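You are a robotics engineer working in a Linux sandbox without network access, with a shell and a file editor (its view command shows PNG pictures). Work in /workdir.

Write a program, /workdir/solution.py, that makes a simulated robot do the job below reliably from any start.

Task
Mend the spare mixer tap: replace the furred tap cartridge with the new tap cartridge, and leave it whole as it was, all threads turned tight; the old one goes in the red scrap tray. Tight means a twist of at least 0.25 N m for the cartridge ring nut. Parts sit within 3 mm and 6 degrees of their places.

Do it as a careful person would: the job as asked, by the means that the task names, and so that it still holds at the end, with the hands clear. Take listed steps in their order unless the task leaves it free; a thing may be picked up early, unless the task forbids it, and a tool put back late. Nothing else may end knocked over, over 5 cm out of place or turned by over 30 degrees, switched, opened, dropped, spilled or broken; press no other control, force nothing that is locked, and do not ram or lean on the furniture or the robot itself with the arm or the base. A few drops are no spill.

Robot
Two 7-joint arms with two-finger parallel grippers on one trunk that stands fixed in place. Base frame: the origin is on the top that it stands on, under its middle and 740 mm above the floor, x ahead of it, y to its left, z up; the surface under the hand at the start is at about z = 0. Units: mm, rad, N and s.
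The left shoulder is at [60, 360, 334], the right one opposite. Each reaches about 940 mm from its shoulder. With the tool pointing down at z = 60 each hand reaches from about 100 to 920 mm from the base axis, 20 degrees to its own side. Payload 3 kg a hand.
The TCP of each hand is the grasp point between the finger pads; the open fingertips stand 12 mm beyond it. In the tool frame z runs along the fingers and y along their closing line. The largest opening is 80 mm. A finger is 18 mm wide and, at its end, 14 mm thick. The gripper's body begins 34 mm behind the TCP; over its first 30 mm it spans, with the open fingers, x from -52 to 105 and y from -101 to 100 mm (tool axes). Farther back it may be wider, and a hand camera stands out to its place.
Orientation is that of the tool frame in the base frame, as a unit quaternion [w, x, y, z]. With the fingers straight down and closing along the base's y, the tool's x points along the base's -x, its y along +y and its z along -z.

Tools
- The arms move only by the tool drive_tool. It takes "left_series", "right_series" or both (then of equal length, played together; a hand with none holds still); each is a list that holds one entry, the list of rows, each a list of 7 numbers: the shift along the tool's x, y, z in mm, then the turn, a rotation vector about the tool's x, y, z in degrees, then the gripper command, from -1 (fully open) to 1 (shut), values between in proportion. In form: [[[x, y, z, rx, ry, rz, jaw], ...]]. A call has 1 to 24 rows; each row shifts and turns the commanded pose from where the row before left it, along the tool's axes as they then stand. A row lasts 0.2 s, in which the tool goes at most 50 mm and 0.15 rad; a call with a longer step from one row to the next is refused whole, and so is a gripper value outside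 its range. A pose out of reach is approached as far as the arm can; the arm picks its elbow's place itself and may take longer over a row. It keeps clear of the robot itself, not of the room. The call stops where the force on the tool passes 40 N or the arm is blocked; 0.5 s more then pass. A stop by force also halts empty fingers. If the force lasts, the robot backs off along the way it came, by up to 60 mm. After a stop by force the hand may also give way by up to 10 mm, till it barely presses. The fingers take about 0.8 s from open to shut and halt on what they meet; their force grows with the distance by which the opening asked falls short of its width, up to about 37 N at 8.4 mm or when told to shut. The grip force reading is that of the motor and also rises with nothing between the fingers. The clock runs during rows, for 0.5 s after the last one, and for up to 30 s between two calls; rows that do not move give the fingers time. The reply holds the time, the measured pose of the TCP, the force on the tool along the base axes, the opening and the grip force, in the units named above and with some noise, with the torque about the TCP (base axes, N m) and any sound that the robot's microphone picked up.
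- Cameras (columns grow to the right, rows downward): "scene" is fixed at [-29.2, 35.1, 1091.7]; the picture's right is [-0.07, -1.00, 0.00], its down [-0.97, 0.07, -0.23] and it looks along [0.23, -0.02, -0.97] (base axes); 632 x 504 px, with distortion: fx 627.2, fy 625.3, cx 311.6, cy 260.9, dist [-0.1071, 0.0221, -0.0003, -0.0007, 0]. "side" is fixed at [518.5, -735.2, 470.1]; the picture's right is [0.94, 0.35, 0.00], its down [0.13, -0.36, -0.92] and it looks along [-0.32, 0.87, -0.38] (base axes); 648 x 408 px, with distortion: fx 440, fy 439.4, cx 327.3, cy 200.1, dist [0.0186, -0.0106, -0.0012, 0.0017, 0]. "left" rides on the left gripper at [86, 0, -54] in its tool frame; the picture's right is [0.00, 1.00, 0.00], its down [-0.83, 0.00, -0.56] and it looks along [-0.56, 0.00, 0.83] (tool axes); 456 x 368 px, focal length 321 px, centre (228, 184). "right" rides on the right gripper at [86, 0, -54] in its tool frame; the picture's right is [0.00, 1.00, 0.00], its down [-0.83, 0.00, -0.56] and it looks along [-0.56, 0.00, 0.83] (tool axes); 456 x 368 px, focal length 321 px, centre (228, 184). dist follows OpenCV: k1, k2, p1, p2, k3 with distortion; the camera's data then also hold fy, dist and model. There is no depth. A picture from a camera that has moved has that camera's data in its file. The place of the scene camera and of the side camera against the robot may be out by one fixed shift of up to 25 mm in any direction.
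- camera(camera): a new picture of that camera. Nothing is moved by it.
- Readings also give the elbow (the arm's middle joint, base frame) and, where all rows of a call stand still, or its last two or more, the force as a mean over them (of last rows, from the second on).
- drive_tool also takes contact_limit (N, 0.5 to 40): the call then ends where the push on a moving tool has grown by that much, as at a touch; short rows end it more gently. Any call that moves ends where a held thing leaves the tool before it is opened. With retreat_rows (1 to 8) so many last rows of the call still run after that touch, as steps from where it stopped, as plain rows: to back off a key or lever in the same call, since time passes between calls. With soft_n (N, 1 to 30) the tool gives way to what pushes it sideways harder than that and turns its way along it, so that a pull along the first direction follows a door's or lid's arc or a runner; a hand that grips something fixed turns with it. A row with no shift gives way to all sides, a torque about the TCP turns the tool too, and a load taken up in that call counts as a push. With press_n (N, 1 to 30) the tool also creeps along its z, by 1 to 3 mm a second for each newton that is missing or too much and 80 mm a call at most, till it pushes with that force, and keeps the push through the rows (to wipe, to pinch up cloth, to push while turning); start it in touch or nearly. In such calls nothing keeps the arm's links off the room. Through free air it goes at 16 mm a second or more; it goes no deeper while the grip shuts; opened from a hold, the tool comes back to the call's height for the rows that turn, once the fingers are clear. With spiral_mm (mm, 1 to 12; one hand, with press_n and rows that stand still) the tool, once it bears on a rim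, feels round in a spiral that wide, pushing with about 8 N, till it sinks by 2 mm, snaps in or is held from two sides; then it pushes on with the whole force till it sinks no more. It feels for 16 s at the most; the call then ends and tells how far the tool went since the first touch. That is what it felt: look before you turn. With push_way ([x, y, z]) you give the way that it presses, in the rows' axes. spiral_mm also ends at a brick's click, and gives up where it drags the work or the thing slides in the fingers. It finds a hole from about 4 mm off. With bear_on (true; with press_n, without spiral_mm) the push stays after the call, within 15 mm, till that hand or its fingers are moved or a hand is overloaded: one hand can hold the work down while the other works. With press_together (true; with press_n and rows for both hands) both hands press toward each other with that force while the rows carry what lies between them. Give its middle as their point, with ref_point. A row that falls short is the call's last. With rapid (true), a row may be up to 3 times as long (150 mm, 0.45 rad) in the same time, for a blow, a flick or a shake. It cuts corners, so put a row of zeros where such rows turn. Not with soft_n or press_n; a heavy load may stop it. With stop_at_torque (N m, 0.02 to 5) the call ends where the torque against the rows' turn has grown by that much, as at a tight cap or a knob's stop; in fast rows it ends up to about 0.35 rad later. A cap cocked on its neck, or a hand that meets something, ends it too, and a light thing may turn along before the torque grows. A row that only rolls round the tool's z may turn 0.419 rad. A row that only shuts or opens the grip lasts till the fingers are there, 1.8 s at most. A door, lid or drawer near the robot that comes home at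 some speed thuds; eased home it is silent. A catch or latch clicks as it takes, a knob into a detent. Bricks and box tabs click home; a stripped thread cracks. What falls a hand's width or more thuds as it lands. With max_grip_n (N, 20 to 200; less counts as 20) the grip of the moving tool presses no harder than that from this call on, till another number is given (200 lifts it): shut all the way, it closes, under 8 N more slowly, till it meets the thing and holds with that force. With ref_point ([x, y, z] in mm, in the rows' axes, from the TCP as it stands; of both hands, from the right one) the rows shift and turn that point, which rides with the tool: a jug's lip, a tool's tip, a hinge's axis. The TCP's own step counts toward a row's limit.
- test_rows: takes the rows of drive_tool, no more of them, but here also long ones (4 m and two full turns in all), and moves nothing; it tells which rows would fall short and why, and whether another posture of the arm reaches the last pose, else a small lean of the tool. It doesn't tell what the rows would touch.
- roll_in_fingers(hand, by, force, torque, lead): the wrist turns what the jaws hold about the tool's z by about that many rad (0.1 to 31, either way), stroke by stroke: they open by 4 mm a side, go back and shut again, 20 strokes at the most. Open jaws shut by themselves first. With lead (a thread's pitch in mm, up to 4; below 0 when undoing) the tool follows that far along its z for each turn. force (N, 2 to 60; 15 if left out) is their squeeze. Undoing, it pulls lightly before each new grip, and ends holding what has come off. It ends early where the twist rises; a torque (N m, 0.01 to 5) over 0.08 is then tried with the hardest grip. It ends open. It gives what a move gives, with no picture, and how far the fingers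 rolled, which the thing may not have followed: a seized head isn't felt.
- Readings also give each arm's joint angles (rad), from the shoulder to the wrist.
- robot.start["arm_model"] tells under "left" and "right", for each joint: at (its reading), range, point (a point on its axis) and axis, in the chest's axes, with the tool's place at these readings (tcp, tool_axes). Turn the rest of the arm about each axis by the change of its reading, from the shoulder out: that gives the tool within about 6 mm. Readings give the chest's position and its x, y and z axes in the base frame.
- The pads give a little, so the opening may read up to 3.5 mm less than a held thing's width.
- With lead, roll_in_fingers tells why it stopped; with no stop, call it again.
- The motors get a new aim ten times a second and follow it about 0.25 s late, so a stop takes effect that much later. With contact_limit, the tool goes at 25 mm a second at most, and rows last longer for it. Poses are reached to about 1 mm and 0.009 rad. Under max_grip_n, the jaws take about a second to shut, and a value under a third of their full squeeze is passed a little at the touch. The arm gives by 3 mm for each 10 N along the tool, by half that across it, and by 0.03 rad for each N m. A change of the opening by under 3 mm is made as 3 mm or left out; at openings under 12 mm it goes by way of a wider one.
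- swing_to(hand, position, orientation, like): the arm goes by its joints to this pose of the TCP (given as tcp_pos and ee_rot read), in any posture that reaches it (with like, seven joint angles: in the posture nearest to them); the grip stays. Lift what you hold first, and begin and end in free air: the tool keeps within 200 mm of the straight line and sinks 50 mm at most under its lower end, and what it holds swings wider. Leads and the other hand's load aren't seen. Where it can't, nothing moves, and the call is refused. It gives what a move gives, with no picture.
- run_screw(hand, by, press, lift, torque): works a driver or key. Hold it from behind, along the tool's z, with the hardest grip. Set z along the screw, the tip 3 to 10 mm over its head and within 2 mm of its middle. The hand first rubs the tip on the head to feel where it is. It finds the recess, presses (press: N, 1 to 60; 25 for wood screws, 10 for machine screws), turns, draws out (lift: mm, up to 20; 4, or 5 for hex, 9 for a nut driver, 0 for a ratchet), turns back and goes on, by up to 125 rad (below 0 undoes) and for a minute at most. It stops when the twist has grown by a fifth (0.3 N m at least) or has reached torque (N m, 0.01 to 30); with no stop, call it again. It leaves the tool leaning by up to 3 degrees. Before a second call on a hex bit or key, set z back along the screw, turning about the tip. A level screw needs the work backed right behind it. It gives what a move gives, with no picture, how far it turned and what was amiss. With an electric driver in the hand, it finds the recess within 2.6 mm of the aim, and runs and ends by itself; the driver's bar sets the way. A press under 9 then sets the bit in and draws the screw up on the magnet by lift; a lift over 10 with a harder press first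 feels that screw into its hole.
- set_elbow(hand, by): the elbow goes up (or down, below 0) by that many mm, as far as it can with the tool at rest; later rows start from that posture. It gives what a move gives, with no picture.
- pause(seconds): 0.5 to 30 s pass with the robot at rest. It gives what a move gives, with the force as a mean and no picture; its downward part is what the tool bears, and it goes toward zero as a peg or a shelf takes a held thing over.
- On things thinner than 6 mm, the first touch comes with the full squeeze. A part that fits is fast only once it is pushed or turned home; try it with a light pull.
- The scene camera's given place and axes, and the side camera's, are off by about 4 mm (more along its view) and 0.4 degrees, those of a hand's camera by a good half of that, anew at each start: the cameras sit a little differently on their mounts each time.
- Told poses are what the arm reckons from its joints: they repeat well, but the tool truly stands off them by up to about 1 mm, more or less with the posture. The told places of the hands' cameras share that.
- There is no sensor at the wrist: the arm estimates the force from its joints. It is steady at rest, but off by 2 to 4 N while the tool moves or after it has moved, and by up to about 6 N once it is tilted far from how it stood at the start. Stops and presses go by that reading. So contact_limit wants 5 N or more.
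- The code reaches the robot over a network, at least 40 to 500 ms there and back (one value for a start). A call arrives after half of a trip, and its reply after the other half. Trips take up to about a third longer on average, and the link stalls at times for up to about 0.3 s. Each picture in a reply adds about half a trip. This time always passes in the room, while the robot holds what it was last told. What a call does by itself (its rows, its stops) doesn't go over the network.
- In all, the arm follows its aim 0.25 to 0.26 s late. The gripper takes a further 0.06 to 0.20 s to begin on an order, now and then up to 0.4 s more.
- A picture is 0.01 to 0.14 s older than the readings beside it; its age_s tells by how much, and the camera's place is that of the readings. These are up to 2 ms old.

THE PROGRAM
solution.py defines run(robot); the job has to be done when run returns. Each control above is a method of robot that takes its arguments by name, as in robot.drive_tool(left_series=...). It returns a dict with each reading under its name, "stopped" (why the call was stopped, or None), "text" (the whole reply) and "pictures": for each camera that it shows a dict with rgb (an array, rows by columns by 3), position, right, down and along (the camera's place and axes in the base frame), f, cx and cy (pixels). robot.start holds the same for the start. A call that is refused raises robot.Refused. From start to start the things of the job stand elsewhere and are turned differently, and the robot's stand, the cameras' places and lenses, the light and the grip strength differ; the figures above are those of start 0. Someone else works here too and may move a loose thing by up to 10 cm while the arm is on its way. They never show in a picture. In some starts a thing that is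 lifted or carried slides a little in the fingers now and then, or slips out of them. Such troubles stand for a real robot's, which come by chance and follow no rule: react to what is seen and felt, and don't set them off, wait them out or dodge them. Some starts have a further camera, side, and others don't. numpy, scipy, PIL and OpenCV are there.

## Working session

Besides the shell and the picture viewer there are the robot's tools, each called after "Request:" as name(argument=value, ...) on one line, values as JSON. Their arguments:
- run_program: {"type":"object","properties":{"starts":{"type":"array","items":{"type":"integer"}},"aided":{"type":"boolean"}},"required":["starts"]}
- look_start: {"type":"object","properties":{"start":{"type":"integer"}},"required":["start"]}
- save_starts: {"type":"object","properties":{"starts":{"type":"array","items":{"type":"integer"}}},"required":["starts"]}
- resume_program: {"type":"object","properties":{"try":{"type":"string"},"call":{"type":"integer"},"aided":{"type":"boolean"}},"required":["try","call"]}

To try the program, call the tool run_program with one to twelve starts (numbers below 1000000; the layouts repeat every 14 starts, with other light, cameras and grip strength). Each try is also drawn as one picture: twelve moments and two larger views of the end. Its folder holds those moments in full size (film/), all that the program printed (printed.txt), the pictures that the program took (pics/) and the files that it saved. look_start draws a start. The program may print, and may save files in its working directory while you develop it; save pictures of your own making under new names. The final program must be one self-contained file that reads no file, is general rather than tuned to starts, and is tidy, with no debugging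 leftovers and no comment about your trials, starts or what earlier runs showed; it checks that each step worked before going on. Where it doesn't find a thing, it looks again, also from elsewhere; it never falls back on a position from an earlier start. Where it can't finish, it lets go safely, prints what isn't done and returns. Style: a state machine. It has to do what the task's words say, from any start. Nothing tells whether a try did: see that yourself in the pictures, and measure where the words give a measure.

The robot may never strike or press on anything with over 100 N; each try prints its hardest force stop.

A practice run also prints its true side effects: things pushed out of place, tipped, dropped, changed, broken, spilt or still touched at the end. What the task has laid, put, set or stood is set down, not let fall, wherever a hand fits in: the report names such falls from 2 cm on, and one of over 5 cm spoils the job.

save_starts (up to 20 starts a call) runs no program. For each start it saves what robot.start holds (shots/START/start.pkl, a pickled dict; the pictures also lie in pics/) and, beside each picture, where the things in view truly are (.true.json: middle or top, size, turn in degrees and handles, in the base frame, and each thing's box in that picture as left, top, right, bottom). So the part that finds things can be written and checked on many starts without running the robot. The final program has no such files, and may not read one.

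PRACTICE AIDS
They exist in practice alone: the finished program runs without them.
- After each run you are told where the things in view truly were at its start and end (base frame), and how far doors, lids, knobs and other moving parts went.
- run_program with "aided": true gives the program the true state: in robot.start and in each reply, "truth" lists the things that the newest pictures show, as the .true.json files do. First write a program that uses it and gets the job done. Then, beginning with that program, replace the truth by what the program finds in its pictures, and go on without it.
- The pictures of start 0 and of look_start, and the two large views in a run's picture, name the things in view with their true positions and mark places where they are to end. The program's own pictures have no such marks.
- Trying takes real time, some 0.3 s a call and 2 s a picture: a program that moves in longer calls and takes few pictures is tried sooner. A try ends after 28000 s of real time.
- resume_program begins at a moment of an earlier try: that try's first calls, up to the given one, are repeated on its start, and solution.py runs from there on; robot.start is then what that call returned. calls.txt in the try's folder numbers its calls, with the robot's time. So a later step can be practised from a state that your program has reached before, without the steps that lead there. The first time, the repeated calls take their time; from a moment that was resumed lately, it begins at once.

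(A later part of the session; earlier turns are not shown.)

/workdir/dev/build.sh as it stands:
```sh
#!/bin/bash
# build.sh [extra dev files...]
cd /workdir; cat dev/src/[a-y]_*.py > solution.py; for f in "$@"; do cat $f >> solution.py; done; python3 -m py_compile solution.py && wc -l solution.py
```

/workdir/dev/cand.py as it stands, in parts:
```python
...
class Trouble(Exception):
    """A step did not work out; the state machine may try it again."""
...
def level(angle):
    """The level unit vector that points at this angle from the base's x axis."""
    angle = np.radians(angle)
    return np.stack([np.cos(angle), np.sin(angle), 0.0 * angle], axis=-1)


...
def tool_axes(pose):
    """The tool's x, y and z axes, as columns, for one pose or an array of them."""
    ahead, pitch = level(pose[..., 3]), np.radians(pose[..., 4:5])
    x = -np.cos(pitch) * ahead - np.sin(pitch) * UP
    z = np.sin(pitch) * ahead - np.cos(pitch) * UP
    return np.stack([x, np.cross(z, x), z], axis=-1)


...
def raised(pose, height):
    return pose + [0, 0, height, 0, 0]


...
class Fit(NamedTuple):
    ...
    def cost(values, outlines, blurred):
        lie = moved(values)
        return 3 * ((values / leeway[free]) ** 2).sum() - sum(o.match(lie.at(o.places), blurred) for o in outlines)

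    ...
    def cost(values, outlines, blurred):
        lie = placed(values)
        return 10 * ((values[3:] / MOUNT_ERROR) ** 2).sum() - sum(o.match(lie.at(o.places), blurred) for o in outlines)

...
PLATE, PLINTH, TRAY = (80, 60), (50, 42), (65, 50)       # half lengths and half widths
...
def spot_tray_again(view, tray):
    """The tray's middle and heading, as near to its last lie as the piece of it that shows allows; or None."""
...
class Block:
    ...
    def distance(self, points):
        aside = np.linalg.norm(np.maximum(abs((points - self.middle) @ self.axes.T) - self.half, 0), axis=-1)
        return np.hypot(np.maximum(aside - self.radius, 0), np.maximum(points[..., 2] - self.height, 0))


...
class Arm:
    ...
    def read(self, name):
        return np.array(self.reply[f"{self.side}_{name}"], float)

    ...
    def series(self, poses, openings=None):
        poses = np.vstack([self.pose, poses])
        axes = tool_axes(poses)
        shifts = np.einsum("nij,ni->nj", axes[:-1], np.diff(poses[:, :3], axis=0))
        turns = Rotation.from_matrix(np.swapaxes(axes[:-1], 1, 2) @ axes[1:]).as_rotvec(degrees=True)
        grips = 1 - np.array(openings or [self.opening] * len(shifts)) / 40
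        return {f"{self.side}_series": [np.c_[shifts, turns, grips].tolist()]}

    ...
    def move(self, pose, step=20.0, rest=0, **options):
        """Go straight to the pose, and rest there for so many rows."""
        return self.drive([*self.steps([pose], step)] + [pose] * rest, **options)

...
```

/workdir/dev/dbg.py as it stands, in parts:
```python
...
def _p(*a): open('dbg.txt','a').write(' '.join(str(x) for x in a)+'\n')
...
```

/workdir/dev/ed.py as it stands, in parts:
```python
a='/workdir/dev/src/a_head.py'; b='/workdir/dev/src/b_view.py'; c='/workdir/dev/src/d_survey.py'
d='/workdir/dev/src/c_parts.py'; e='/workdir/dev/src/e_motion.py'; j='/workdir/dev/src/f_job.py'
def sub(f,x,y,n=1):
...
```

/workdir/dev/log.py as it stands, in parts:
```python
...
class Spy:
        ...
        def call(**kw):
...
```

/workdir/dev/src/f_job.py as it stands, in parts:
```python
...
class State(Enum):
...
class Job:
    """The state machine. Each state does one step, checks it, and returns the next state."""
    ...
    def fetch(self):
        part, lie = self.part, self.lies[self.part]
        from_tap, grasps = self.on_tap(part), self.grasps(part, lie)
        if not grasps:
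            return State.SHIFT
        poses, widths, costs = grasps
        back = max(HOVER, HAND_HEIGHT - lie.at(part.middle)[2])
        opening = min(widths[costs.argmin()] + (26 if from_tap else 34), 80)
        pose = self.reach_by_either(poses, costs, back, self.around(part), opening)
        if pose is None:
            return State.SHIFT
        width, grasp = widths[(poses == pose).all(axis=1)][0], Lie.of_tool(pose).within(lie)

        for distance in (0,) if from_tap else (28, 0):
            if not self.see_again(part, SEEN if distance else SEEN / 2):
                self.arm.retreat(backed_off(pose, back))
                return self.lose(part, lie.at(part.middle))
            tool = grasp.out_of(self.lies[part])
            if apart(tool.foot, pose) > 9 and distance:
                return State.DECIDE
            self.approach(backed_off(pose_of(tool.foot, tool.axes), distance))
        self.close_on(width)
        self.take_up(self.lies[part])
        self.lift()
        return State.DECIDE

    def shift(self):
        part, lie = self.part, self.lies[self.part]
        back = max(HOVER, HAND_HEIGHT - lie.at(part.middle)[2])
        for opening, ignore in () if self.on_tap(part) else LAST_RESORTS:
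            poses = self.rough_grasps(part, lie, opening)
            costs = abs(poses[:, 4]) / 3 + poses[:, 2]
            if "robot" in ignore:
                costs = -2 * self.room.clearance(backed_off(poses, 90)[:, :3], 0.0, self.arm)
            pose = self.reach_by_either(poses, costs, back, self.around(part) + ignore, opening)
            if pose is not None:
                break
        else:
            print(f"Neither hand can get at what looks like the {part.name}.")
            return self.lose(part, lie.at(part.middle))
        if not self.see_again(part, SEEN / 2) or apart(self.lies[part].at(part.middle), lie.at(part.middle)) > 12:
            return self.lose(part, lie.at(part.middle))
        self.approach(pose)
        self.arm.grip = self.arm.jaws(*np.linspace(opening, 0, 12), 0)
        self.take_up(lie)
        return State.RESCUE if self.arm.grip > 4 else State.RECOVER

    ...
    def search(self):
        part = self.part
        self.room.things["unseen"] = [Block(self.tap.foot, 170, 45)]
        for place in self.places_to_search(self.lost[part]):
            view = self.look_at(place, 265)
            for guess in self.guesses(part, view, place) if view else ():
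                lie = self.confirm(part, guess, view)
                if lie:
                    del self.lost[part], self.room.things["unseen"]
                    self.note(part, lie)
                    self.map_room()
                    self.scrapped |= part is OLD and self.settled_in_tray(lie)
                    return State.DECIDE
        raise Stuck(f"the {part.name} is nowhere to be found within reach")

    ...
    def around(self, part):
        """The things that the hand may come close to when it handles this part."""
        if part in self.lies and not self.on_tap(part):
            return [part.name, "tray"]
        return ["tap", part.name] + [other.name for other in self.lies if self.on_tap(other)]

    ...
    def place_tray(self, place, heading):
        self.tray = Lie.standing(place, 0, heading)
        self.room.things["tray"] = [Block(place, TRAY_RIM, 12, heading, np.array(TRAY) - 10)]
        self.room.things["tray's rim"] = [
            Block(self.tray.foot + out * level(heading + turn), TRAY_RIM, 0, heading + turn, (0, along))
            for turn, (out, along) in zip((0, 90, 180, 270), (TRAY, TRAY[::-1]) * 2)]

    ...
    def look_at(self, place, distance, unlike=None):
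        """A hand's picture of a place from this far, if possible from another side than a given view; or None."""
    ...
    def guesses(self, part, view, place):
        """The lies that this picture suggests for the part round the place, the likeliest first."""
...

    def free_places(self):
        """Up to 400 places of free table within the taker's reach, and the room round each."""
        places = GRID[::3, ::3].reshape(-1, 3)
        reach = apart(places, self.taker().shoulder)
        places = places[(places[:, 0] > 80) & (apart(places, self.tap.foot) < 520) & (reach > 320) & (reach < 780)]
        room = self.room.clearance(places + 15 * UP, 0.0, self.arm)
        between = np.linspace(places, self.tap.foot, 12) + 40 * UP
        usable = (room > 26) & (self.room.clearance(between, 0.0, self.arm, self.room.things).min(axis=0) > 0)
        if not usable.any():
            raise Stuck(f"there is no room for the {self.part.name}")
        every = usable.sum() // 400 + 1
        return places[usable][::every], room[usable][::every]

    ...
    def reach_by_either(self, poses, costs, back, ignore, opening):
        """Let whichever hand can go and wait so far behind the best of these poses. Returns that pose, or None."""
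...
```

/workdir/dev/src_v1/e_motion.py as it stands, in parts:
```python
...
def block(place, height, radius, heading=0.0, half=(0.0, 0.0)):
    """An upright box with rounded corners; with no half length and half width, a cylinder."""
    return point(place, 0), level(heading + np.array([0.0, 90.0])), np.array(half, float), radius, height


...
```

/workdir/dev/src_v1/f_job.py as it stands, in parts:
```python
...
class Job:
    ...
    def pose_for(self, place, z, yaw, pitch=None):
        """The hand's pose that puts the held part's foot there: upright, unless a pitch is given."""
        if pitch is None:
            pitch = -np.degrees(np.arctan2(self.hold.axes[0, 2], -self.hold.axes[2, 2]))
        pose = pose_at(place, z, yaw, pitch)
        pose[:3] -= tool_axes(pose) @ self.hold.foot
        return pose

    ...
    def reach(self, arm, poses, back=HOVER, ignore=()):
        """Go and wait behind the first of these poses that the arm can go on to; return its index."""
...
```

```bash
cd /workdir && python3 - <<'E'
def sub(path, old, new):
    t=open(path).read(); assert t.count(old)==1,(path,old,t.count(old)); open(path,'w').write(t.replace(old,new))
J='dev/src/f_job.py'
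sub(J,'''        pose = self.reach_by_either(poses, costs, back, self.around(part), opening)
''','''        pose = self.reach_by_either(poses, costs + self.rim_costs(poses, opening), back, self.around(part), opening)
''')
sub(J,'''            pose = self.reach_by_either(poses, costs, back, self.around(part) + ignore, opening)
''','''            costs += self.rim_costs(poses, opening)
            pose = self.reach_by_either(poses, costs, back, self.around(part) + ignore, opening)
''')
sub(J,'''    def free_places(self):
''','''    def rim_costs(self, poses, opening):
        """Rules out the grasps that would have the tray's rim between the fingers, and so take the tray along."""
        between = np.linspace((0, -opening / 2, 4), (0, opening / 2, 4), 17)
        points = poses[:, None, :3] + between @ np.swapaxes(tool_axes(poses), -1, -2)
        gaps = np.min([block.distance(points) for block in self.room.things["tray's rim"]], axis=(0, 2))
        return np.where(gaps > 9, 0.0, np.inf)

    def free_places(self):
''')
sub(J,'''            view = self.look_at(place, 265)
            for guess in self.guesses(part, view, place) if view else ():
''','''            view = self.look_at(place, 265)
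            if view is None:
                continue
            self.place_tray(*(spot_tray_again(view, self.tray) or (self.tray.foot, self.tray.heading)))
            for guess in self.guesses(part, view, place):
''')
E
cat > dev/exp_rim.py <<'E'

# ---- dev only: topple the old cartridge, then leave it against the outside of the tray; end once it is in the tray
_scrap=Job.scrap; _done=[0,0]
def _let_go(arm,why):
    arm.call('drive_tool',**arm.series(np.array([arm.pose]*6),[arm.grip+4]*3+[0]*3)); raise Trouble(why)
def _lie(J):
    arm=J.arm; rng=np.random.default_rng(int(J.robot.start['pictures']['scene']['rgb'].sum())+sum(_done))
    if _done[0]<3 and not _done[1] and abs(J.hold.upright_pitch)<30:
        _done[0]+=1
        places,room=J.free_places(); places=places[np.argsort(-room)[:60]]
        P=np.array([J.hold.pose_for(p,rng.uniform(15,30),y,rng.uniform(-50,-38)) for p in places[rng.permutation(len(places))[:8]] for y in range(0,360,30)])
        pose=arm.reach(P,arm.cost(P,0)+rng.uniform(0,30,len(P)),0); _p('   DROPPED',pose)
        if pose is not None: _let_go(arm,'toppled on purpose')
    elif _done[1]<2 and abs(J.hold.upright_pitch)>60:
        _done[1]+=1; P=[]
        for turn,(out,along) in zip((0,90,180,270),(TRAY,TRAY[::-1])*2):
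            h=J.tray.heading+turn
            for _ in range(6):
                p=J.tray.foot+(out+rng.uniform(19,23))*level(h)+rng.uniform(-1.2,1.2)*along*level(h+90)
                P+=[J.hold.pose_for(p,27,h+s+rng.uniform(-8,8),0) for s in (90,-90)]
        P=np.array(P); ok=arm.cost(P,0,['tray',"tray's rim"],50.)
        pose=arm.reach(raised(P,20),ok+rng.uniform(0,30,len(P)),0,onward=-20); _p('   DROPPED at rim',pose)
        if pose is not None:
            arm.move(raised(arm.pose,-20),step=8,rest=1); _let_go(arm,'left at the rim on purpose')
    r=_scrap(J)
    return State.DONE if J.scrapped else r
Job.scrap=_lie
_decide=Job.decide
Job.decide=lambda J: State.DONE if J.scrapped else _decide(J)
E
dev/build.sh dev/log.py dev/dbg.py dev/exp_rim.py
```

```text
2146 solution.py
```

Request:
run_program(starts=[348,349,350,351,352,353,354,355,356,357,358,359], aided=true)

```text
start 348: the program ran to its end; ended at 574 s after 348 calls; force stops 0; side effects: none; picture: runs/107_start348/film.png
truly, at the start (base frame, mm): new tap cartridge middle [206.0, 60.0, 34.0], turned -70.0 degrees; cartridge ring nut middle [210.0, 290.0, 96.0], turned 180.0 degrees; mixer lever middle [210.0, 324.0, 129.0], turned 180.0 degrees; scrap dish top [205.0, -210.0, 4.0], turned -90.0 degrees; hobby tool box lid middle [634.0, 640.0, 167.0], turned to -0.0 degrees (shut 0.0, open 105.0); leaflet middle [552.0, 187.0, 133.0], turned -91.0 degrees; hobby tool box middle [635.0, 640.0, 62.0], turned -90.0 degrees; third socket switch middle [758.0, -255.0, 287.0], turned to -7.0 degrees (shut -7.0, open 7.0)
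truly, at the end (base frame, mm): new tap cartridge middle [206.0, 60.0, 34.0], turned -70.0 degrees; cartridge ring nut middle [319.0, 170.0, 13.0], turned 174.0 degrees; mixer lever middle [348.0, 27.0, 16.0], turned 18.0 degrees; furred tap cartridge middle [206.0, -211.0, 21.0], turned 134.0 degrees; scrap dish top [205.0, -210.0, 4.0], turned -90.0 degrees; red scrap tray middle [205.0, -210.0, 13.0], turned -90.0 degrees
truly, parts that move: hobby tool box lid turns from 0 (shut) to 105 (open) degrees: -0 at the start, -0 to -0 on the way, -0 at the end; third socket switch turns from -7 (shut) to 7 (open) degrees: -7 at the start, -7 to -7 on the way, -7 at the end; fourth socket switch turns from -7 (shut) to 7 (open) degrees: 7 at the start, 7 to 7 on the way, 7 at the end
park: the part has slipped
Looking for the lever.
scrap: toppled on purpose
Looking for the old cartridge.
scrap: left at the rim on purpose
Looking for the old cartridge.
scrap: left at the rim on purpose
Looking for the old cartridge.
Looking for the old cartridge.

start 349: the program ran to its end; ended at 363 s after 208 calls; force stops 0; side effects: none; picture: runs/107_start349/film.png
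truly, at the start (base frame, mm): new tap cartridge middle [131.0, 57.0, 34.0], turned -92.0 degrees; cartridge ring nut middle [210.0, 240.0, 96.0], turned 180.0 degrees; mixer lever middle [210.0, 274.0, 129.0], turned 180.0 degrees; scrap dish top [205.0, -260.0, 4.0], turned -90.0 degrees; leaflet middle [552.0, 52.0, 133.0], turned -94.0 degrees; hobby tool box lid middle [634.0, 590.0, 167.0], turned to -0.0 degrees (shut 0.0, open 105.0)
truly, at the end (base frame, mm): new tap cartridge middle [131.0, 57.0, 34.0], turned -92.0 degrees; cartridge ring nut middle [375.0, 314.0, 13.0], turned 117.0 degrees; mixer lever middle [308.0, 119.0, 16.0], turned 158.0 degrees; furred tap cartridge middle [203.0, -257.0, 21.0], turned 126.0 degrees; scrap dish top [205.0, -260.0, 4.0], turned -90.0 degrees; red scrap tray middle [205.0, -260.0, 13.0], turned -90.0 degrees
truly, parts that move: hobby tool box lid turns from 0 (shut) to 105 (open) degrees: -0 at the start, -0 to -0 on the way, -0 at the end
park: the part has slipped
Looking for the ring nut.
scrap: toppled on purpose
Looking for the old cartridge.

start 350: the program ran to its end; ended at 444 s after 259 calls; force stops 0; side effects: none; picture: runs/107_start350/film.png
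truly, at the start (base frame, mm): new tap cartridge middle [171.0, -5.0, 34.0], turned -99.0 degrees; cartridge ring nut middle [260.0, 240.0, 96.0], turned 180.0 degrees; mixer lever middle [260.0, 274.0, 129.0], turned 180.0 degrees; scrap dish top [255.0, -260.0, 4.0], turned -90.0 degrees; leaflet middle [572.0, 45.0, 133.0], turned -94.0 degrees; hobby tool box lid middle [684.0, 590.0, 167.0], turned to -0.0 degrees (shut 0.0, open 105.0); hobby tool box middle [685.0, 590.0, 62.0], turned -90.0 degrees
truly, at the end (base frame, mm): new tap cartridge middle [171.0, -5.0, 34.0], turned -99.0 degrees; cartridge ring nut middle [390.0, 302.0, 13.0], turned -55.0 degrees; mixer lever middle [337.0, 91.0, 16.0], turned 150.0 degrees; furred tap cartridge middle [252.0, -263.0, 21.0], turned 117.0 degrees; scrap dish top [257.0, -261.0, 4.0], turned -90.0 degrees; red scrap tray middle [257.0, -261.0, 13.0], turned -90.0 degrees; leaflet middle [572.0, 45.0, 133.0], turned -94.0 degrees
truly, parts that move: hobby tool box lid turns from 0 (shut) to 105 (open) degrees: -0 at the start, -0 to -0 on the way, -0 at the end; third socket switch turns from -7 (shut) to 7 (open) degrees: -7 at the start, -7 to -7 on the way, -7 at the end; fourth socket switch turns from -7 (shut) to 7 (open) degrees: 7 at the start, 7 to 7 on the way, 7 at the end
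scrap: toppled on purpose
Looking for the old cartridge.
scrap: left at the rim on purpose
Looking for the old cartridge.
scrap: left at the rim on purpose
Looking for the old cartridge.

start 351: the program ran to its end; ended at 485 s after 534 calls; force stops 0; side effects: none; picture: runs/107_start351/film.png
truly, at the start (base frame, mm): new tap cartridge middle [250.0, 476.0, 34.0], turned -90.0 degrees; cartridge ring nut middle [354.0, 339.0, 96.0], turned 135.0 degrees; mixer lever middle [377.0, 363.0, 129.0], turned 135.0 degrees; scrap dish top [162.0, 190.0, 4.0], turned 37.0 degrees; leaflet middle [380.0, 26.0, 133.0], turned -134.0 degrees; red scrap tray middle [162.0, 190.0, 13.0], turned 37.0 degrees
truly, at the end (base frame, mm): new tap cartridge middle [250.0, 476.0, 34.0], turned -90.0 degrees; cartridge ring nut middle [572.0, 399.0, 13.0], turned -87.0 degrees; mixer lever middle [470.0, 559.0, 16.0], turned 118.0 degrees; furred tap cartridge middle [146.0, 90.0, 17.0], turned -54.0 degrees; scrap dish top [162.0, 190.0, 4.0], turned 37.0 degrees; red scrap tray middle [162.0, 190.0, 13.0], turned 37.0 degrees; leaflet middle [380.0, 26.0, 133.0], turned -134.0 degrees; third socket switch middle [356.0, -434.0, 287.0], turned to -7.0 degrees (shut -7.0, open 7.0); fourth socket switch middle [335.0, -455.0, 287.0], turned to 7.0 degrees (shut -7.0, open 7.0)
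truly, parts that move: third socket switch turns from -7 (shut) to 7 (open) degrees: -7 at the start, -7 to -7 on the way, -7 at the end; fourth socket switch turns from -7 (shut) to 7 (open) degrees: 7 at the start, 7 to 7 on the way, 7 at the end; hobby tool box lid turns from 0 (shut) to 105 (open) degrees: -0 at the start, -0 to -0 on the way, -0 at the end
scrap: toppled on purpose
Looking for the old cartridge.
scrap: left at the rim on purpose
Looking for the old cartridge.
scrap: left at the rim on purpose
Looking for the old cartridge.
Giving up: the left arm cannot withdraw.
Not done: the old cartridge is not in the tray; the new cartridge is not fitted; the ring nut is not fitted; the lever is not fitted

start 352: the program ran to its end; ended at 721 s after 382 calls; force stops 0; side effects: none; picture: runs/107_start352/film.png
truly, at the start (base frame, mm): new tap cartridge middle [336.0, 303.0, 34.0], turned -82.0 degrees; cartridge ring nut middle [210.0, 290.0, 96.0], turned 180.0 degrees; mixer lever middle [210.0, 324.0, 129.0], turned 180.0 degrees; scrap dish top [205.0, -210.0, 4.0], turned -90.0 degrees; leaflet middle [547.0, 103.0, 133.0], turned -82.0 degrees; hobby tool box lid middle [634.0, 640.0, 167.0], turned to -0.0 degrees (shut 0.0, open 105.0); third socket switch middle [758.0, -255.0, 287.0], turned to -7.0 degrees (shut -7.0, open 7.0); fourth socket switch middle [758.0, -285.0, 287.0], turned to 7.0 degrees (shut -7.0, open 7.0)
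truly, at the end (base frame, mm): new tap cartridge middle [336.0, 303.0, 34.0], turned -82.0 degrees; cartridge ring nut middle [189.0, 61.0, 13.0], turned 93.0 degrees; mixer lever middle [300.0, 155.0, 16.0], turned 126.0 degrees; furred tap cartridge middle [204.0, -206.0, 21.0], turned -16.0 degrees; scrap dish top [205.0, -210.0, 4.0], turned -90.0 degrees; red scrap tray middle [205.0, -210.0, 13.0], turned -90.0 degrees; fourth socket switch middle [758.0, -285.0, 287.0], turned to 7.0 degrees (shut -7.0, open 7.0); third socket switch middle [758.0, -255.0, 287.0], turned to -7.0 degrees (shut -7.0, open 7.0); leaflet middle [547.0, 103.0, 133.0], turned -82.0 degrees
truly, parts that move: hobby tool box lid turns from 0 (shut) to 105 (open) degrees: -0 at the start, -0 to -0 on the way, -0 at the end; third socket switch turns from -7 (shut) to 7 (open) degrees: -7 at the start, -7 to -7 on the way, -7 at the end; fourth socket switch turns from -7 (shut) to 7 (open) degrees: 7 at the start, 7 to 7 on the way, 7 at the end
scrap: toppled on purpose
Looking for the old cartridge.
fetch: the part has slipped
Looking for the old cartridge.
scrap: left at the rim on purpose
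Looking for the old cartridge.
scrap: left at the rim on purpose
Looking for the old cartridge.
Looking for the old cartridge.

start 353: the program ran to its end; ended at 454 s after 302 calls; force stops 0; side effects: none; picture: runs/107_start353/film.png
truly, at the start (base frame, mm): new tap cartridge middle [148.0, 132.0, 34.0], turned -26.0 degrees; cartridge ring nut middle [210.0, 290.0, 96.0], turned 180.0 degrees; mixer lever middle [210.0, 324.0, 129.0], turned 180.0 degrees; scrap dish top [205.0, -210.0, 4.0], turned -90.0 degrees; leaflet middle [515.0, 194.0, 133.0], turned -78.0 degrees; hobby tool box lid middle [634.0, 640.0, 167.0], turned to -0.0 degrees (shut 0.0, open 105.0); third socket switch middle [758.0, -255.0, 287.0], turned to -7.0 degrees (shut -7.0, open 7.0); fourth socket switch middle [758.0, -285.0, 287.0], turned to 7.0 degrees (shut -7.0, open 7.0); hobby tool box middle [635.0, 640.0, 62.0], turned -90.0 degrees
truly, at the end (base frame, mm): new tap cartridge middle [148.0, 132.0, 34.0], turned -26.0 degrees; cartridge ring nut middle [260.0, 14.0, 13.0], turned 94.0 degrees; mixer lever middle [305.0, 132.0, 16.0], turned 106.0 degrees; furred tap cartridge middle [200.0, -215.0, 21.0], turned 136.0 degrees; scrap dish top [209.0, -212.0, 4.0], turned -91.0 degrees; red scrap tray middle [209.0, -212.0, 13.0], turned -91.0 degrees
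truly, parts that move: hobby tool box lid turns from 0 (shut) to 105 (open) degrees: -0 at the start, -0 to -0 on the way, -0 at the end; third socket switch turns from -7 (shut) to 7 (open) degrees: -7 at the start, -7 to -7 on the way, -7 at the end; fourth socket switch turns from -7 (shut) to 7 (open) degrees: 7 at the start, 7 to 7 on the way, 7 at the end
scrap: toppled on purpose
Looking for the old cartridge.
scrap: left at the rim on purpose
Looking for the old cartridge.
scrap: left at the rim on purpose
Looking for the old cartridge.

start 354: the program ran to its end; ended at 627 s after 369 calls; force stops 0; side effects: none; picture: runs/107_start354/film.png
truly, at the start (base frame, mm): new tap cartridge middle [216.0, 175.0, 34.0], turned -125.0 degrees; cartridge ring nut middle [210.0, 290.0, 96.0], turned 180.0 degrees; mixer lever middle [210.0, 324.0, 129.0], turned 180.0 degrees; scrap dish top [205.0, -210.0, 4.0], turned -90.0 degrees; leaflet middle [576.0, 159.0, 133.0], turned -79.0 degrees; hobby tool box lid middle [634.0, 640.0, 167.0], turned to -0.0 degrees (shut 0.0, open 105.0); hobby tool box middle [635.0, 640.0, 62.0], turned -90.0 degrees; third socket switch middle [758.0, -255.0, 287.0], turned to -7.0 degrees (shut -7.0, open 7.0)
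truly, at the end (base frame, mm): new tap cartridge middle [216.0, 175.0, 34.0], turned -125.0 degrees; cartridge ring nut middle [355.0, 266.0, 13.0], turned 54.0 degrees; mixer lever middle [226.0, 69.0, 16.0], turned 126.0 degrees; furred tap cartridge middle [209.0, -214.0, 21.0], turned -16.0 degrees; scrap dish top [210.0, -211.0, 4.0], turned -91.0 degrees; red scrap tray middle [210.0, -211.0, 13.0], turned -91.0 degrees; fourth socket switch middle [758.0, -285.0, 287.0], turned to 7.0 degrees (shut -7.0, open 7.0); third socket switch middle [758.0, -255.0, 287.0], turned to -7.0 degrees (shut -7.0, open 7.0)
truly, parts that move: hobby tool box lid turns from 0 (shut) to 105 (open) degrees: -0 at the start, -0 to -0 on the way, -0 at the end; third socket switch turns from -7 (shut) to 7 (open) degrees: -7 at the start, -7 to -7 on the way, -7 at the end; fourth socket switch turns from -7 (shut) to 7 (open) degrees: 7 at the start, 7 to 7 on the way, 7 at the end
scrap: toppled on purpose
Looking for the old cartridge.
scrap: left at the rim on purpose
Looking for the old cartridge.
Looking for the old cartridge.
scrap: left at the rim on purpose
Looking for the old cartridge.
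Looking for the old cartridge.

start 355: the program ran to its end; ended at 598 s after 311 calls; force stops 0; side effects: none; picture: runs/107_start355/film.png
truly, at the start (base frame, mm): new tap cartridge middle [127.0, 31.0, 34.0], turned 96.0 degrees; cartridge ring nut middle [260.0, 240.0, 96.0], turned -180.0 degrees; mixer lever middle [260.0, 274.0, 129.0], turned -180.0 degrees; scrap dish top [255.0, -260.0, 4.0], turned -90.0 degrees; leaflet middle [632.0, 128.0, 133.0], turned -105.0 degrees; hobby tool box lid middle [684.0, 590.0, 167.0], turned to -0.0 degrees (shut 0.0, open 105.0)
truly, at the end (base frame, mm): new tap cartridge middle [127.0, 31.0, 34.0], turned 96.0 degrees; cartridge ring nut middle [260.0, 87.0, 13.0], turned -178.0 degrees; mixer lever middle [426.0, 298.0, 16.0], turned 162.0 degrees; furred tap cartridge middle [255.0, -259.0, 21.0], turned 118.0 degrees; scrap dish top [255.0, -260.0, 4.0], turned -90.0 degrees; red scrap tray middle [255.0, -260.0, 13.0], turned -90.0 degrees
truly, parts that move: hobby tool box lid turns from 0 (shut) to 105 (open) degrees: -0 at the start, -0 to -0 on the way, -0 at the end; fourth socket switch turns from -7 (shut) to 7 (open) degrees: 7 at the start, 7 to 7 on the way, 7 at the end; third socket switch turns from -7 (shut) to 7 (open) degrees: -7 at the start, -7 to -7 on the way, -7 at the end
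scrap: toppled on purpose
Looking for the old cartridge.
scrap: left at the rim on purpose
Looking for the old cartridge.
Looking for the old cartridge.
scrap: left at the rim on purpose
Looking for the old cartridge.
Looking for the old cartridge.

start 356: the program ran to its end; ended at 559 s after 312 calls; force stops 0; side effects: none; picture: runs/107_start356/film.png
truly, at the start (base frame, mm): new tap cartridge middle [193.0, -54.0, 34.0], turned -52.0 degrees; cartridge ring nut middle [260.0, 140.0, 96.0], turned -180.0 degrees; mixer lever middle [260.0, 174.0, 129.0], turned -180.0 degrees; scrap dish top [255.0, -360.0, 4.0], turned -90.0 degrees; hobby tool box lid middle [684.0, 490.0, 167.0], turned to -0.0 degrees (shut 0.0, open 105.0); leaflet middle [564.0, 37.0, 133.0], turned -98.0 degrees; third socket switch middle [809.0, -405.0, 287.0], turned to -7.0 degrees (shut -7.0, open 7.0); fourth socket switch middle [809.0, -435.0, 287.0], turned to 7.0 degrees (shut -7.0, open 7.0); hobby tool box middle [685.0, 490.0, 62.0], turned -90.0 degrees
truly, at the end (base frame, mm): new tap cartridge middle [193.0, -54.0, 34.0], turned -52.0 degrees; cartridge ring nut middle [318.0, 3.0, 13.0], turned -154.0 degrees; mixer lever middle [368.0, 359.0, 16.0], turned -179.0 degrees; furred tap cartridge middle [251.0, -374.0, 21.0], turned -44.0 degrees; scrap dish top [255.0, -362.0, 4.0], turned -91.0 degrees; red scrap tray middle [255.0, -362.0, 13.0], turned -91.0 degrees; fourth socket switch middle [809.0, -435.0, 287.0], turned to 7.0 degrees (shut -7.0, open 7.0); third socket switch middle [809.0, -405.0, 287.0], turned to -7.0 degrees (shut -7.0, open 7.0)
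truly, parts that move: hobby tool box lid turns from 0 (shut) to 105 (open) degrees: -0 at the start, -0 to -0 on the way, -0 at the end; third socket switch turns from -7 (shut) to 7 (open) degrees: -7 at the start, -7 to -7 on the way, -7 at the end; fourth socket switch turns from -7 (shut) to 7 (open) degrees: 7 at the start, 7 to 7 on the way, 7 at the end
scrap: toppled on purpose
Looking for the old cartridge.
scrap: left at the rim on purpose
Looking for the old cartridge.
scrap: left at the rim on purpose
Looking for the old cartridge.
Looking for the old cartridge.

start 357: the program ran to its end; ended at 593 s after 339 calls; force stops 0; side effects: none; picture: runs/107_start357/film.png
truly, at the start (base frame, mm): new tap cartridge middle [103.0, 79.0, 34.0], turned 28.0 degrees; cartridge ring nut middle [260.0, 140.0, 96.0], turned -180.0 degrees; mixer lever middle [260.0, 174.0, 129.0], turned -180.0 degrees; scrap dish top [255.0, -360.0, 4.0], turned -90.0 degrees; hobby tool box lid middle [684.0, 490.0, 167.0], turned to -0.0 degrees (shut 0.0, open 105.0); leaflet middle [553.0, -47.0, 133.0], turned -87.0 degrees; hobby tool box middle [685.0, 490.0, 62.0], turned -90.0 degrees
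truly, at the end (base frame, mm): new tap cartridge middle [103.0, 79.0, 34.0], turned 28.0 degrees; cartridge ring nut middle [271.0, -10.0, 13.0], turned -153.0 degrees; mixer lever middle [392.0, 333.0, 16.0], turned 162.0 degrees; furred tap cartridge middle [240.0, -372.0, 38.0], turned -95.0 degrees; scrap dish top [255.0, -360.0, 4.0], turned -90.0 degrees; red scrap tray middle [255.0, -360.0, 13.0], turned -90.0 degrees; leaflet middle [553.0, -47.0, 133.0], turned -87.0 degrees
truly, parts that move: hobby tool box lid turns from 0 (shut) to 105 (open) degrees: -0 at the start, -0 to -0 on the way, -0 at the end; fourth socket switch turns from -7 (shut) to 7 (open) degrees: 7 at the start, 7 to 7 on the way, 7 at the end
scrap: toppled on purpose
Looking for the old cartridge.
scrap: the part has slipped
Looking for the old cartridge.
scrap: left at the rim on purpose
Looking for the old cartridge.
Looking for the old cartridge.
Looking for the old cartridge.

start 358: the program ran to its end; ended at 498 s after 302 calls; force stops 0; side effects: none; picture: runs/107_start358/film.png
truly, at the start (base frame, mm): new tap cartridge middle [138.0, 120.0, 34.0], turned 155.0 degrees; cartridge ring nut middle [260.0, 240.0, 96.0], turned -180.0 degrees; mixer lever middle [260.0, 274.0, 129.0], turned -180.0 degrees; scrap dish top [255.0, -260.0, 4.0], turned -90.0 degrees; leaflet middle [560.0, 53.0, 133.0], turned -83.0 degrees; hobby tool box lid middle [684.0, 590.0, 167.0], turned to -0.0 degrees (shut 0.0, open 105.0); hobby tool box middle [685.0, 590.0, 62.0], turned -90.0 degrees
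truly, at the end (base frame, mm): new tap cartridge middle [138.0, 120.0, 34.0], turned 155.0 degrees; cartridge ring nut middle [248.0, 3.0, 13.0], turned -157.0 degrees; mixer lever middle [247.0, 126.0, 16.0], turned 116.0 degrees; furred tap cartridge middle [253.0, -250.0, 21.0], turned -64.0 degrees; scrap dish top [257.0, -262.0, 4.0], turned -90.0 degrees; red scrap tray middle [257.0, -262.0, 13.0], turned -90.0 degrees; leaflet middle [560.0, 53.0, 133.0], turned -83.0 degrees
truly, parts that move: hobby tool box lid turns from 0 (shut) to 105 (open) degrees: -0 at the start, -0 to -0 on the way, -0 at the end; third socket switch turns from -7 (shut) to 7 (open) degrees: -7 at the start, -7 to -7 on the way, -7 at the end; fourth socket switch turns from -7 (shut) to 7 (open) degrees: 7 at the start, 7 to 7 on the way, 7 at the end
park: the part has slipped
Looking for the lever.
scrap: toppled on purpose
Looking for the old cartridge.
scrap: left at the rim on purpose
Looking for the old cartridge.
scrap: left at the rim on purpose
Looking for the old cartridge.
shift: the right arm was stopped: out of reach
Looking for the old cartridge.

start 359: the program ran to its end; ended at 580 s after 322 calls; force stops 0; side effects: none; picture: runs/107_start359/film.png
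truly, at the start (base frame, mm): new tap cartridge middle [385.0, 228.0, 34.0], turned -133.0 degrees; cartridge ring nut middle [260.0, 140.0, 96.0], turned 180.0 degrees; mixer lever middle [260.0, 174.0, 129.0], turned 180.0 degrees; scrap dish top [185.0, -42.0, 4.0], turned -96.0 degrees; leaflet middle [619.0, 41.0, 133.0], turned -107.0 degrees; hobby tool box lid middle [684.0, 490.0, 167.0], turned to -0.0 degrees (shut 0.0, open 105.0)
truly, at the end (base frame, mm): new tap cartridge middle [385.0, 228.0, 34.0], turned -133.0 degrees; cartridge ring nut middle [116.0, 194.0, 13.0], turned -113.0 degrees; mixer lever middle [366.0, 21.0, 16.0], turned 162.0 degrees; furred tap cartridge middle [193.0, -44.0, 21.0], turned -143.0 degrees; scrap dish top [189.0, -41.0, 4.0], turned -95.0 degrees; red scrap tray middle [189.0, -41.0, 13.0], turned -95.0 degrees; leaflet middle [619.0, 41.0, 133.0], turned -107.0 degrees
truly, parts that move: hobby tool box lid turns from 0 (shut) to 105 (open) degrees: -0 at the start, -0 to -0 on the way, -0 at the end; third socket switch turns from -7 (shut) to 7 (open) degrees: -7 at the start, -7 to -7 on the way, -7 at the end; fourth socket switch turns from -7 (shut) to 7 (open) degrees: 7 at the start, 7 to 7 on the way, 7 at the end
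scrap: toppled on purpose
Looking for the old cartridge.
scrap: left at the rim on purpose
Looking for the old cartridge.
Looking for the old cartridge.
scrap: left at the rim on purpose
Looking for the old cartridge.
Looking for the old cartridge.
```

```bash
cd /workdir && dev/build.sh
```

```text
2028 solution.py
```

```bash
cd /workdir && wc -l solution.py && ls dev dev/src && tail -60 runs/107_start351/dbg.txt | cut -c1-220
```

```text
2028 solution.py
dev:
aft.py
blind.py
build.sh
c.sh
calls.py
cand.py
dbg.py
dims.pkl
dims2.pkl
drop.py
drop2.py
ed.py
exp_handle.py
exp_lay.py
exp_lie.py
exp_rim.py
exp_roll.py
exp_roll2.py
final_061.py
final_073.py
final_083.py
final_100.py
hand.py
k1.py
kin.py
lat.py
lat2.py
lg.py
lib0.py
lib1.py
log.py
m1.png
m2.png
m3.png
m357.png
m358.png
m_tray.png
mk_mounts.py
mkstate.py
mont.py
mounts.pkl
mounts3.pkl
p.py
pr.sh
probe.py
pv.py
rb.py
rel.py
replay.py
rolls.py
s.sh
sh.py
snap.py
spoil.py
spoil2.py
src
src_v1
src_v100
src_v2
src_v3
src_v4
src_v5
src_v6
src_v7
src_v8
src_v9
state.py
state301.py
stub.py
t0.py
t1.py
t10.py
t11.py
t12.py
t13.py
t14.py
t15.py
t16.py
t17.py
t18.py
t19.py
t2.py
t20.py
t21.py
t22.py
t23.py
t24.py
t25.py
t26.py
t27.py
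t28.py
t29.py
t3.py
t30.py
t31.py
t32.py
t33.py
t34.py
t35.py
t357.py
t36.py
t37.py
t4.py
t40.py
t41.py
t42.py
t43.py
t44.py
t5.py
t6.py
t7.py
t8.py
t9.py
t_tray.py
t_tray2.py
tray_set.pkl
tray_set.py
x1.py
x2.py
x3.py
x4.py

dev/src:
a_head.py
b_view.py
c_parts.py
d_survey.py
e_motion.py
f_job.py
  481 test short ['row 1, 2, 3, 4, 5, 6, 7, 8, 9, 10, 11, 12, 13 (row 1: joint 1, 4 at its end (1 is at the shoulder); short by 386.0 mm and 0.0 rad; another posture o
  482 test short ['row 1, 2, 3, 4, 5, 6, 7, 8, 9, 10, 11, 12, 13 (row 1: joint 1, 4 at its end (1 is at the shoulder); short by 416.0 mm and 0.0 rad; another posture o
  483 test short ['row 1, 2, 3, 4, 5, 6, 7, 8, 9, 10, 11, 12, 13 (row 1: joint 1, 4 at its end (1 is at the shoulder); short by 416.0 mm and 0.0 rad; another posture o
  484 test short ['row 1, 2, 3, 4, 5, 6, 7, 8, 9, 10, 11, 12 (row 1: joint 1, 4 at its end (1 is at the shoulder); short by 254.0 mm and 0.0 rad; another posture of th
  485 test short ['row 1, 2, 3, 4, 5, 6, 7, 8, 9, 10, 11, 12 (row 1: joint 1, 4 at its end (1 is at the shoulder); short by 254.0 mm and 0.0 rad; another posture of th
  486 test short ['row 1, 2, 3, 4, 5, 6, 7, 8, 9, 10, 11, 12 (row 1: joint 1, 4 at its end (1 is at the shoulder); short by 254.0 mm and 0.0 rad; another posture of th
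  487 test short ['row 1, 2, 3, 4, 5, 6, 7, 8, 9, 10, 11, 12 (row 1: joint 1, 4 at its end (1 is at the shoulder); short by 254.0 mm and 0.0 rad; another posture of th
  488 test short ['row 1, 2, 3, 4, 5, 6, 7, 8, 9, 10, 11, 12 (row 1: joint 1, 4 at its end (1 is at the shoulder); short by 254.0 mm and 0.0 rad; another posture of th
  489 test short ['row 1 (row 1: joint 1, 4 at its end (1 is at the shoulder); short by 50.0 mm and 0.0 rad; another posture of the arm reaches the last pose)']
  490 test short ['row 1 (row 1: joint 1, 4 at its end (1 is at the shoulder); short by 50.0 mm and 0.0 rad; another posture of the arm reaches the last pose)']
  491 test short ['row 1 (row 1: joint 1, 4 at its end (1 is at the shoulder); short by 50.0 mm and 0.332 rad; another posture of the arm reaches the last pose)']
    491 make_room False  
   PRINT Giving up: the left arm cannot withdraw.
491 t432 GIVE_UP old cartridge left
   PRINT Not done: the old cartridge is not in the tray; the new cartridge is not fitted; the ring nut is not fitted; the lever is not fitted
  492 test short ['row 1, 2, 3, 4, 5, 6, 7, 8, 9, 10, 11, 12 (row 1: joint 1, 4 at its end (1 is at the shoulder); short by 361.0 mm and 0.0 rad; another posture of th
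  493 test short ['row 1, 2, 3, 4, 5, 6, 7, 8, 9, 10, 11, 12 (row 1: joint 1, 4 at its end (1 is at the shoulder); short by 361.0 mm and 0.0 rad; another posture of th
  494 test short ['row 1, 2, 3, 4, 5, 6, 7, 8, 9, 10, 11, 12 (row 1: joint 1, 4 at its end (1 is at the shoulder); short by 361.0 mm and 0.0 rad; another posture of th
  495 test short ['row 1, 2, 3, 4, 5, 6, 7, 8, 9, 10, 11, 12, 13 (row 1: joint 1, 4 at its end (1 is at the shoulder); short by 386.0 mm and 0.0 rad; another posture o
  496 test short ['row 1, 2, 3, 4, 5, 6, 7, 8, 9, 10, 11, 12, 13 (row 1: joint 1, 4 at its end (1 is at the shoulder); short by 386.0 mm and 0.0 rad; another posture o
  497 test short ['row 1, 2, 3, 4, 5, 6, 7, 8, 9, 10, 11, 12 (row 1: joint 1, 4 at its end (1 is at the shoulder); short by 361.0 mm and 0.0 rad; another posture of th
  498 test short ['row 1, 2, 3, 4, 5, 6, 7, 8, 9, 10, 11, 12 (row 1: joint 1, 4 at its end (1 is at the shoulder); short by 361.0 mm and 0.0 rad; another posture of th
  499 test short ['row 1, 2, 3, 4, 5, 6, 7, 8, 9, 10, 11, 12 (row 1: joint 1, 4 at its end (1 is at the shoulder); short by 361.0 mm and 0.0 rad; another posture of th
  500 test short ['row 1, 2, 3, 4, 5, 6, 7, 8, 9, 10, 11, 12, 13 (row 1: joint 1, 4 at its end (1 is at the shoulder); short by 386.0 mm and 0.0 rad; another posture o
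  501 test short ['row 1, 2, 3, 4, 5, 6, 7, 8, 9, 10, 11, 12, 13 (row 1: joint 1, 4 at its end (1 is at the shoulder); short by 386.0 mm and 0.0 rad; another posture o
  502 test short ['row 1, 2, 3, 4, 5, 6, 7, 8, 9, 10, 11, 12 (row 1: joint 1, 4 at its end (1 is at the shoulder); short by 361.0 mm and 0.0 rad; another posture of th
  503 test short ['row 1, 2, 3, 4, 5, 6, 7, 8, 9, 10, 11, 12 (row 1: joint 1, 4 at its end (1 is at the shoulder); short by 361.0 mm and 0.0 rad; another posture of th
  504 test short ['row 1, 2, 3, 4, 5, 6, 7, 8, 9, 10, 11, 12 (row 1: joint 1, 4 at its end (1 is at the shoulder); short by 361.0 mm and 0.0 rad; another posture of th
  505 test short ['row 1, 2, 3, 4, 5, 6, 7, 8, 9, 10, 11, 12, 13 (row 1: joint 1, 4 at its end (1 is at the shoulder); short by 386.0 mm and 0.0 rad; another posture o
  506 test short ['row 1, 2, 3, 4, 5, 6, 7, 8, 9, 10, 11, 12, 13 (row 1: joint 1, 4 at its end (1 is at the shoulder); short by 386.0 mm and 0.0 rad; another posture o
  507 test short ['row 1, 2, 3, 4, 5, 6, 7, 8, 9, 10, 11, 12 (row 1: joint 1, 4 at its end (1 is at the shoulder); short by 361.0 mm and 0.0 rad; another posture of th
  508 test short ['row 1, 2, 3, 4, 5, 6, 7, 8, 9, 10, 11, 12 (row 1: joint 1, 4 at its end (1 is at the shoulder); short by 361.0 mm and 0.0 rad; another posture of th
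  509 test short ['row 1, 2, 3, 4, 5, 6, 7, 8, 9, 10, 11, 12 (row 1: joint 1, 4 at its end (1 is at the shoulder); short by 361.0 mm and 0.0 rad; another posture of th
  510 test short ['row 1, 2, 3, 4, 5, 6, 7, 8, 9, 10, 11, 12, 13 (row 1: joint 1, 4 at its end (1 is at the shoulder); short by 386.0 mm and 0.0 rad; another posture o
  511 test short ['row 1, 2, 3, 4, 5, 6, 7, 8, 9, 10, 11, 12, 13 (row 1: joint 1, 4 at its end (1 is at the shoulder); short by 386.0 mm and 0.0 rad; another posture o
  512 test short ['row 1, 2, 3, 4, 5, 6, 7, 8, 9, 10, 11, 12 (row 1: joint 1, 4 at its end (1 is at the shoulder); short by 361.0 mm and 0.0 rad; another posture of th
  513 test short ['row 1, 2, 3, 4, 5, 6, 7, 8, 9, 10, 11, 12 (row 1: joint 1, 4 at its end (1 is at the shoulder); short by 361.0 mm and 0.0 rad; another posture of th
  514 test short ['row 1, 2, 3, 4, 5, 6, 7, 8, 9, 10, 11, 12 (row 1: joint 1, 4 at its end (1 is at the shoulder); short by 361.0 mm and 0.0 rad; another posture of th
  515 test short ['row 1, 2, 3, 4, 5, 6, 7, 8, 9, 10, 11, 12, 13 (row 1: joint 1, 4 at its end (1 is at the shoulder); short by 386.0 mm and 0.0 rad; another posture o
  516 test short ['row 1, 2, 3, 4, 5, 6, 7, 8, 9, 10, 11, 12, 13 (row 1: joint 1, 4 at its end (1 is at the shoulder); short by 386.0 mm and 0.0 rad; another posture o
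  517 test short ['row 1, 2, 3, 4, 5, 6, 7, 8, 9, 10, 11, 12 (row 1: joint 1, 4 at its end (1 is at the shoulder); short by 361.0 mm and 0.0 rad; another posture of th
  518 test short ['row 1, 2, 3, 4, 5, 6, 7, 8, 9, 10, 11, 12 (row 1: joint 1, 4 at its end (1 is at the shoulder); short by 361.0 mm and 0.0 rad; another posture of th
  519 test short ['row 1, 2, 3, 4, 5, 6, 7, 8, 9, 10, 11, 12 (row 1: joint 1, 4 at its end (1 is at the shoulder); short by 361.0 mm and 0.0 rad; another posture of th
  520 test short ['row 1, 2, 3, 4, 5, 6, 7, 8, 9, 10, 11, 12, 13 (row 1: joint 1, 4 at its end (1 is at the shoulder); short by 386.0 mm and 0.0 rad; another posture o
  521 test short ['row 1, 2, 3, 4, 5, 6, 7, 8, 9, 10, 11, 12, 13 (row 1: joint 1, 4 at its end (1 is at the shoulder); short by 386.0 mm and 0.0 rad; another posture o
  522 test short ['row 1, 2, 3, 4, 5, 6, 7, 8, 9, 10, 11, 12 (row 1: joint 1, 4 at its end (1 is at the shoulder); short by 361.0 mm and 0.0 rad; another posture of th
  523 test short ['row 1, 2, 3, 4, 5, 6, 7, 8, 9, 10, 11, 12, 13 (row 1: joint 1, 4 at its end (1 is at the shoulder); short by 386.0 mm and 0.0 rad; another posture o
  524 test short ['row 1, 2, 3, 4, 5, 6, 7, 8, 9, 10, 11, 12, 13 (row 1: joint 1, 4 at its end (1 is at the shoulder); short by 386.0 mm and 0.0 rad; another posture o
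  525 test short ['row 1, 2, 3, 4, 5, 6, 7, 8, 9, 10, 11, 12, 13 (row 1: joint 1, 4 at its end (1 is at the shoulder); short by 416.0 mm and 0.0 rad; another posture o
  526 test short ['row 1, 2, 3, 4, 5, 6, 7, 8, 9, 10, 11, 12, 13 (row 1: joint 1, 4 at its end (1 is at the shoulder); short by 416.0 mm and 0.0 rad; another posture o
  527 test short ['row 1, 2, 3, 4, 5, 6, 7, 8, 9, 10, 11, 12 (row 1: joint 1, 4 at its end (1 is at the shoulder); short by 254.0 mm and 0.0 rad; another posture of th
  528 test short ['row 1, 2, 3, 4, 5, 6, 7, 8, 9, 10, 11, 12 (row 1: joint 1, 4 at its end (1 is at the shoulder); short by 254.0 mm and 0.0 rad; another posture of th
  529 test short ['row 1, 2, 3, 4, 5, 6, 7, 8, 9, 10, 11, 12 (row 1: joint 1, 4 at its end (1 is at the shoulder); short by 254.0 mm and 0.0 rad; another posture of th
  530 test short ['row 1, 2, 3, 4, 5, 6, 7, 8, 9, 10, 11, 12 (row 1: joint 1, 4 at its end (1 is at the shoulder); short by 254.0 mm and 0.0 rad; another posture of th
  531 test short ['row 1, 2, 3, 4, 5, 6, 7, 8, 9, 10, 11, 12 (row 1: joint 1, 4 at its end (1 is at the shoulder); short by 254.0 mm and 0.0 rad; another posture of th
  532 test short ['row 1 (row 1: joint 1, 4 at its end (1 is at the shoulder); short by 50.0 mm and 0.0 rad; another posture of the arm reaches the last pose)']
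  533 test short ['row 1 (row 1: joint 1, 4 at its end (1 is at the shoulder); short by 50.0 mm and 0.0 rad; another posture of the arm reaches the last pose)']
  534 test short ['row 1 (row 1: joint 1, 4 at its end (1 is at the shoulder); short by 50.0 mm and 0.332 rad; another posture of the arm reaches the last pose)']
    534 make_room False  
PEAK MB 358 (-1, -1)
```

```bash
cd /workdir && cat runs/107_start351/printed.txt | tail -40 | cut -c1-220; ls runs/107_start351 runs/107_start351/film
```

```text
scrap: toppled on purpose
Looking for the old cartridge.
scrap: left at the rim on purpose
Looking for the old cartridge.
scrap: left at the rim on purpose
Looking for the old cartridge.
Giving up: the left arm cannot withdraw.
Not done: the old cartridge is not in the tray; the new cartridge is not fitted; the ring nut is not fitted; the lever is not fitted
runs/107_start351:
calls.txt
dbg.txt
film
film.png
log.pkl
pics
printed.txt
replay.pkl
solution.py

runs/107_start351/film:
00_0s.png
01_17s.png
02_42s.png
03_68s.png
04_94s.png
05_124s.png
06_165s.png
07_209s.png
08_264s.png
09_329s.png
10_408s.png
11_485s.png
```

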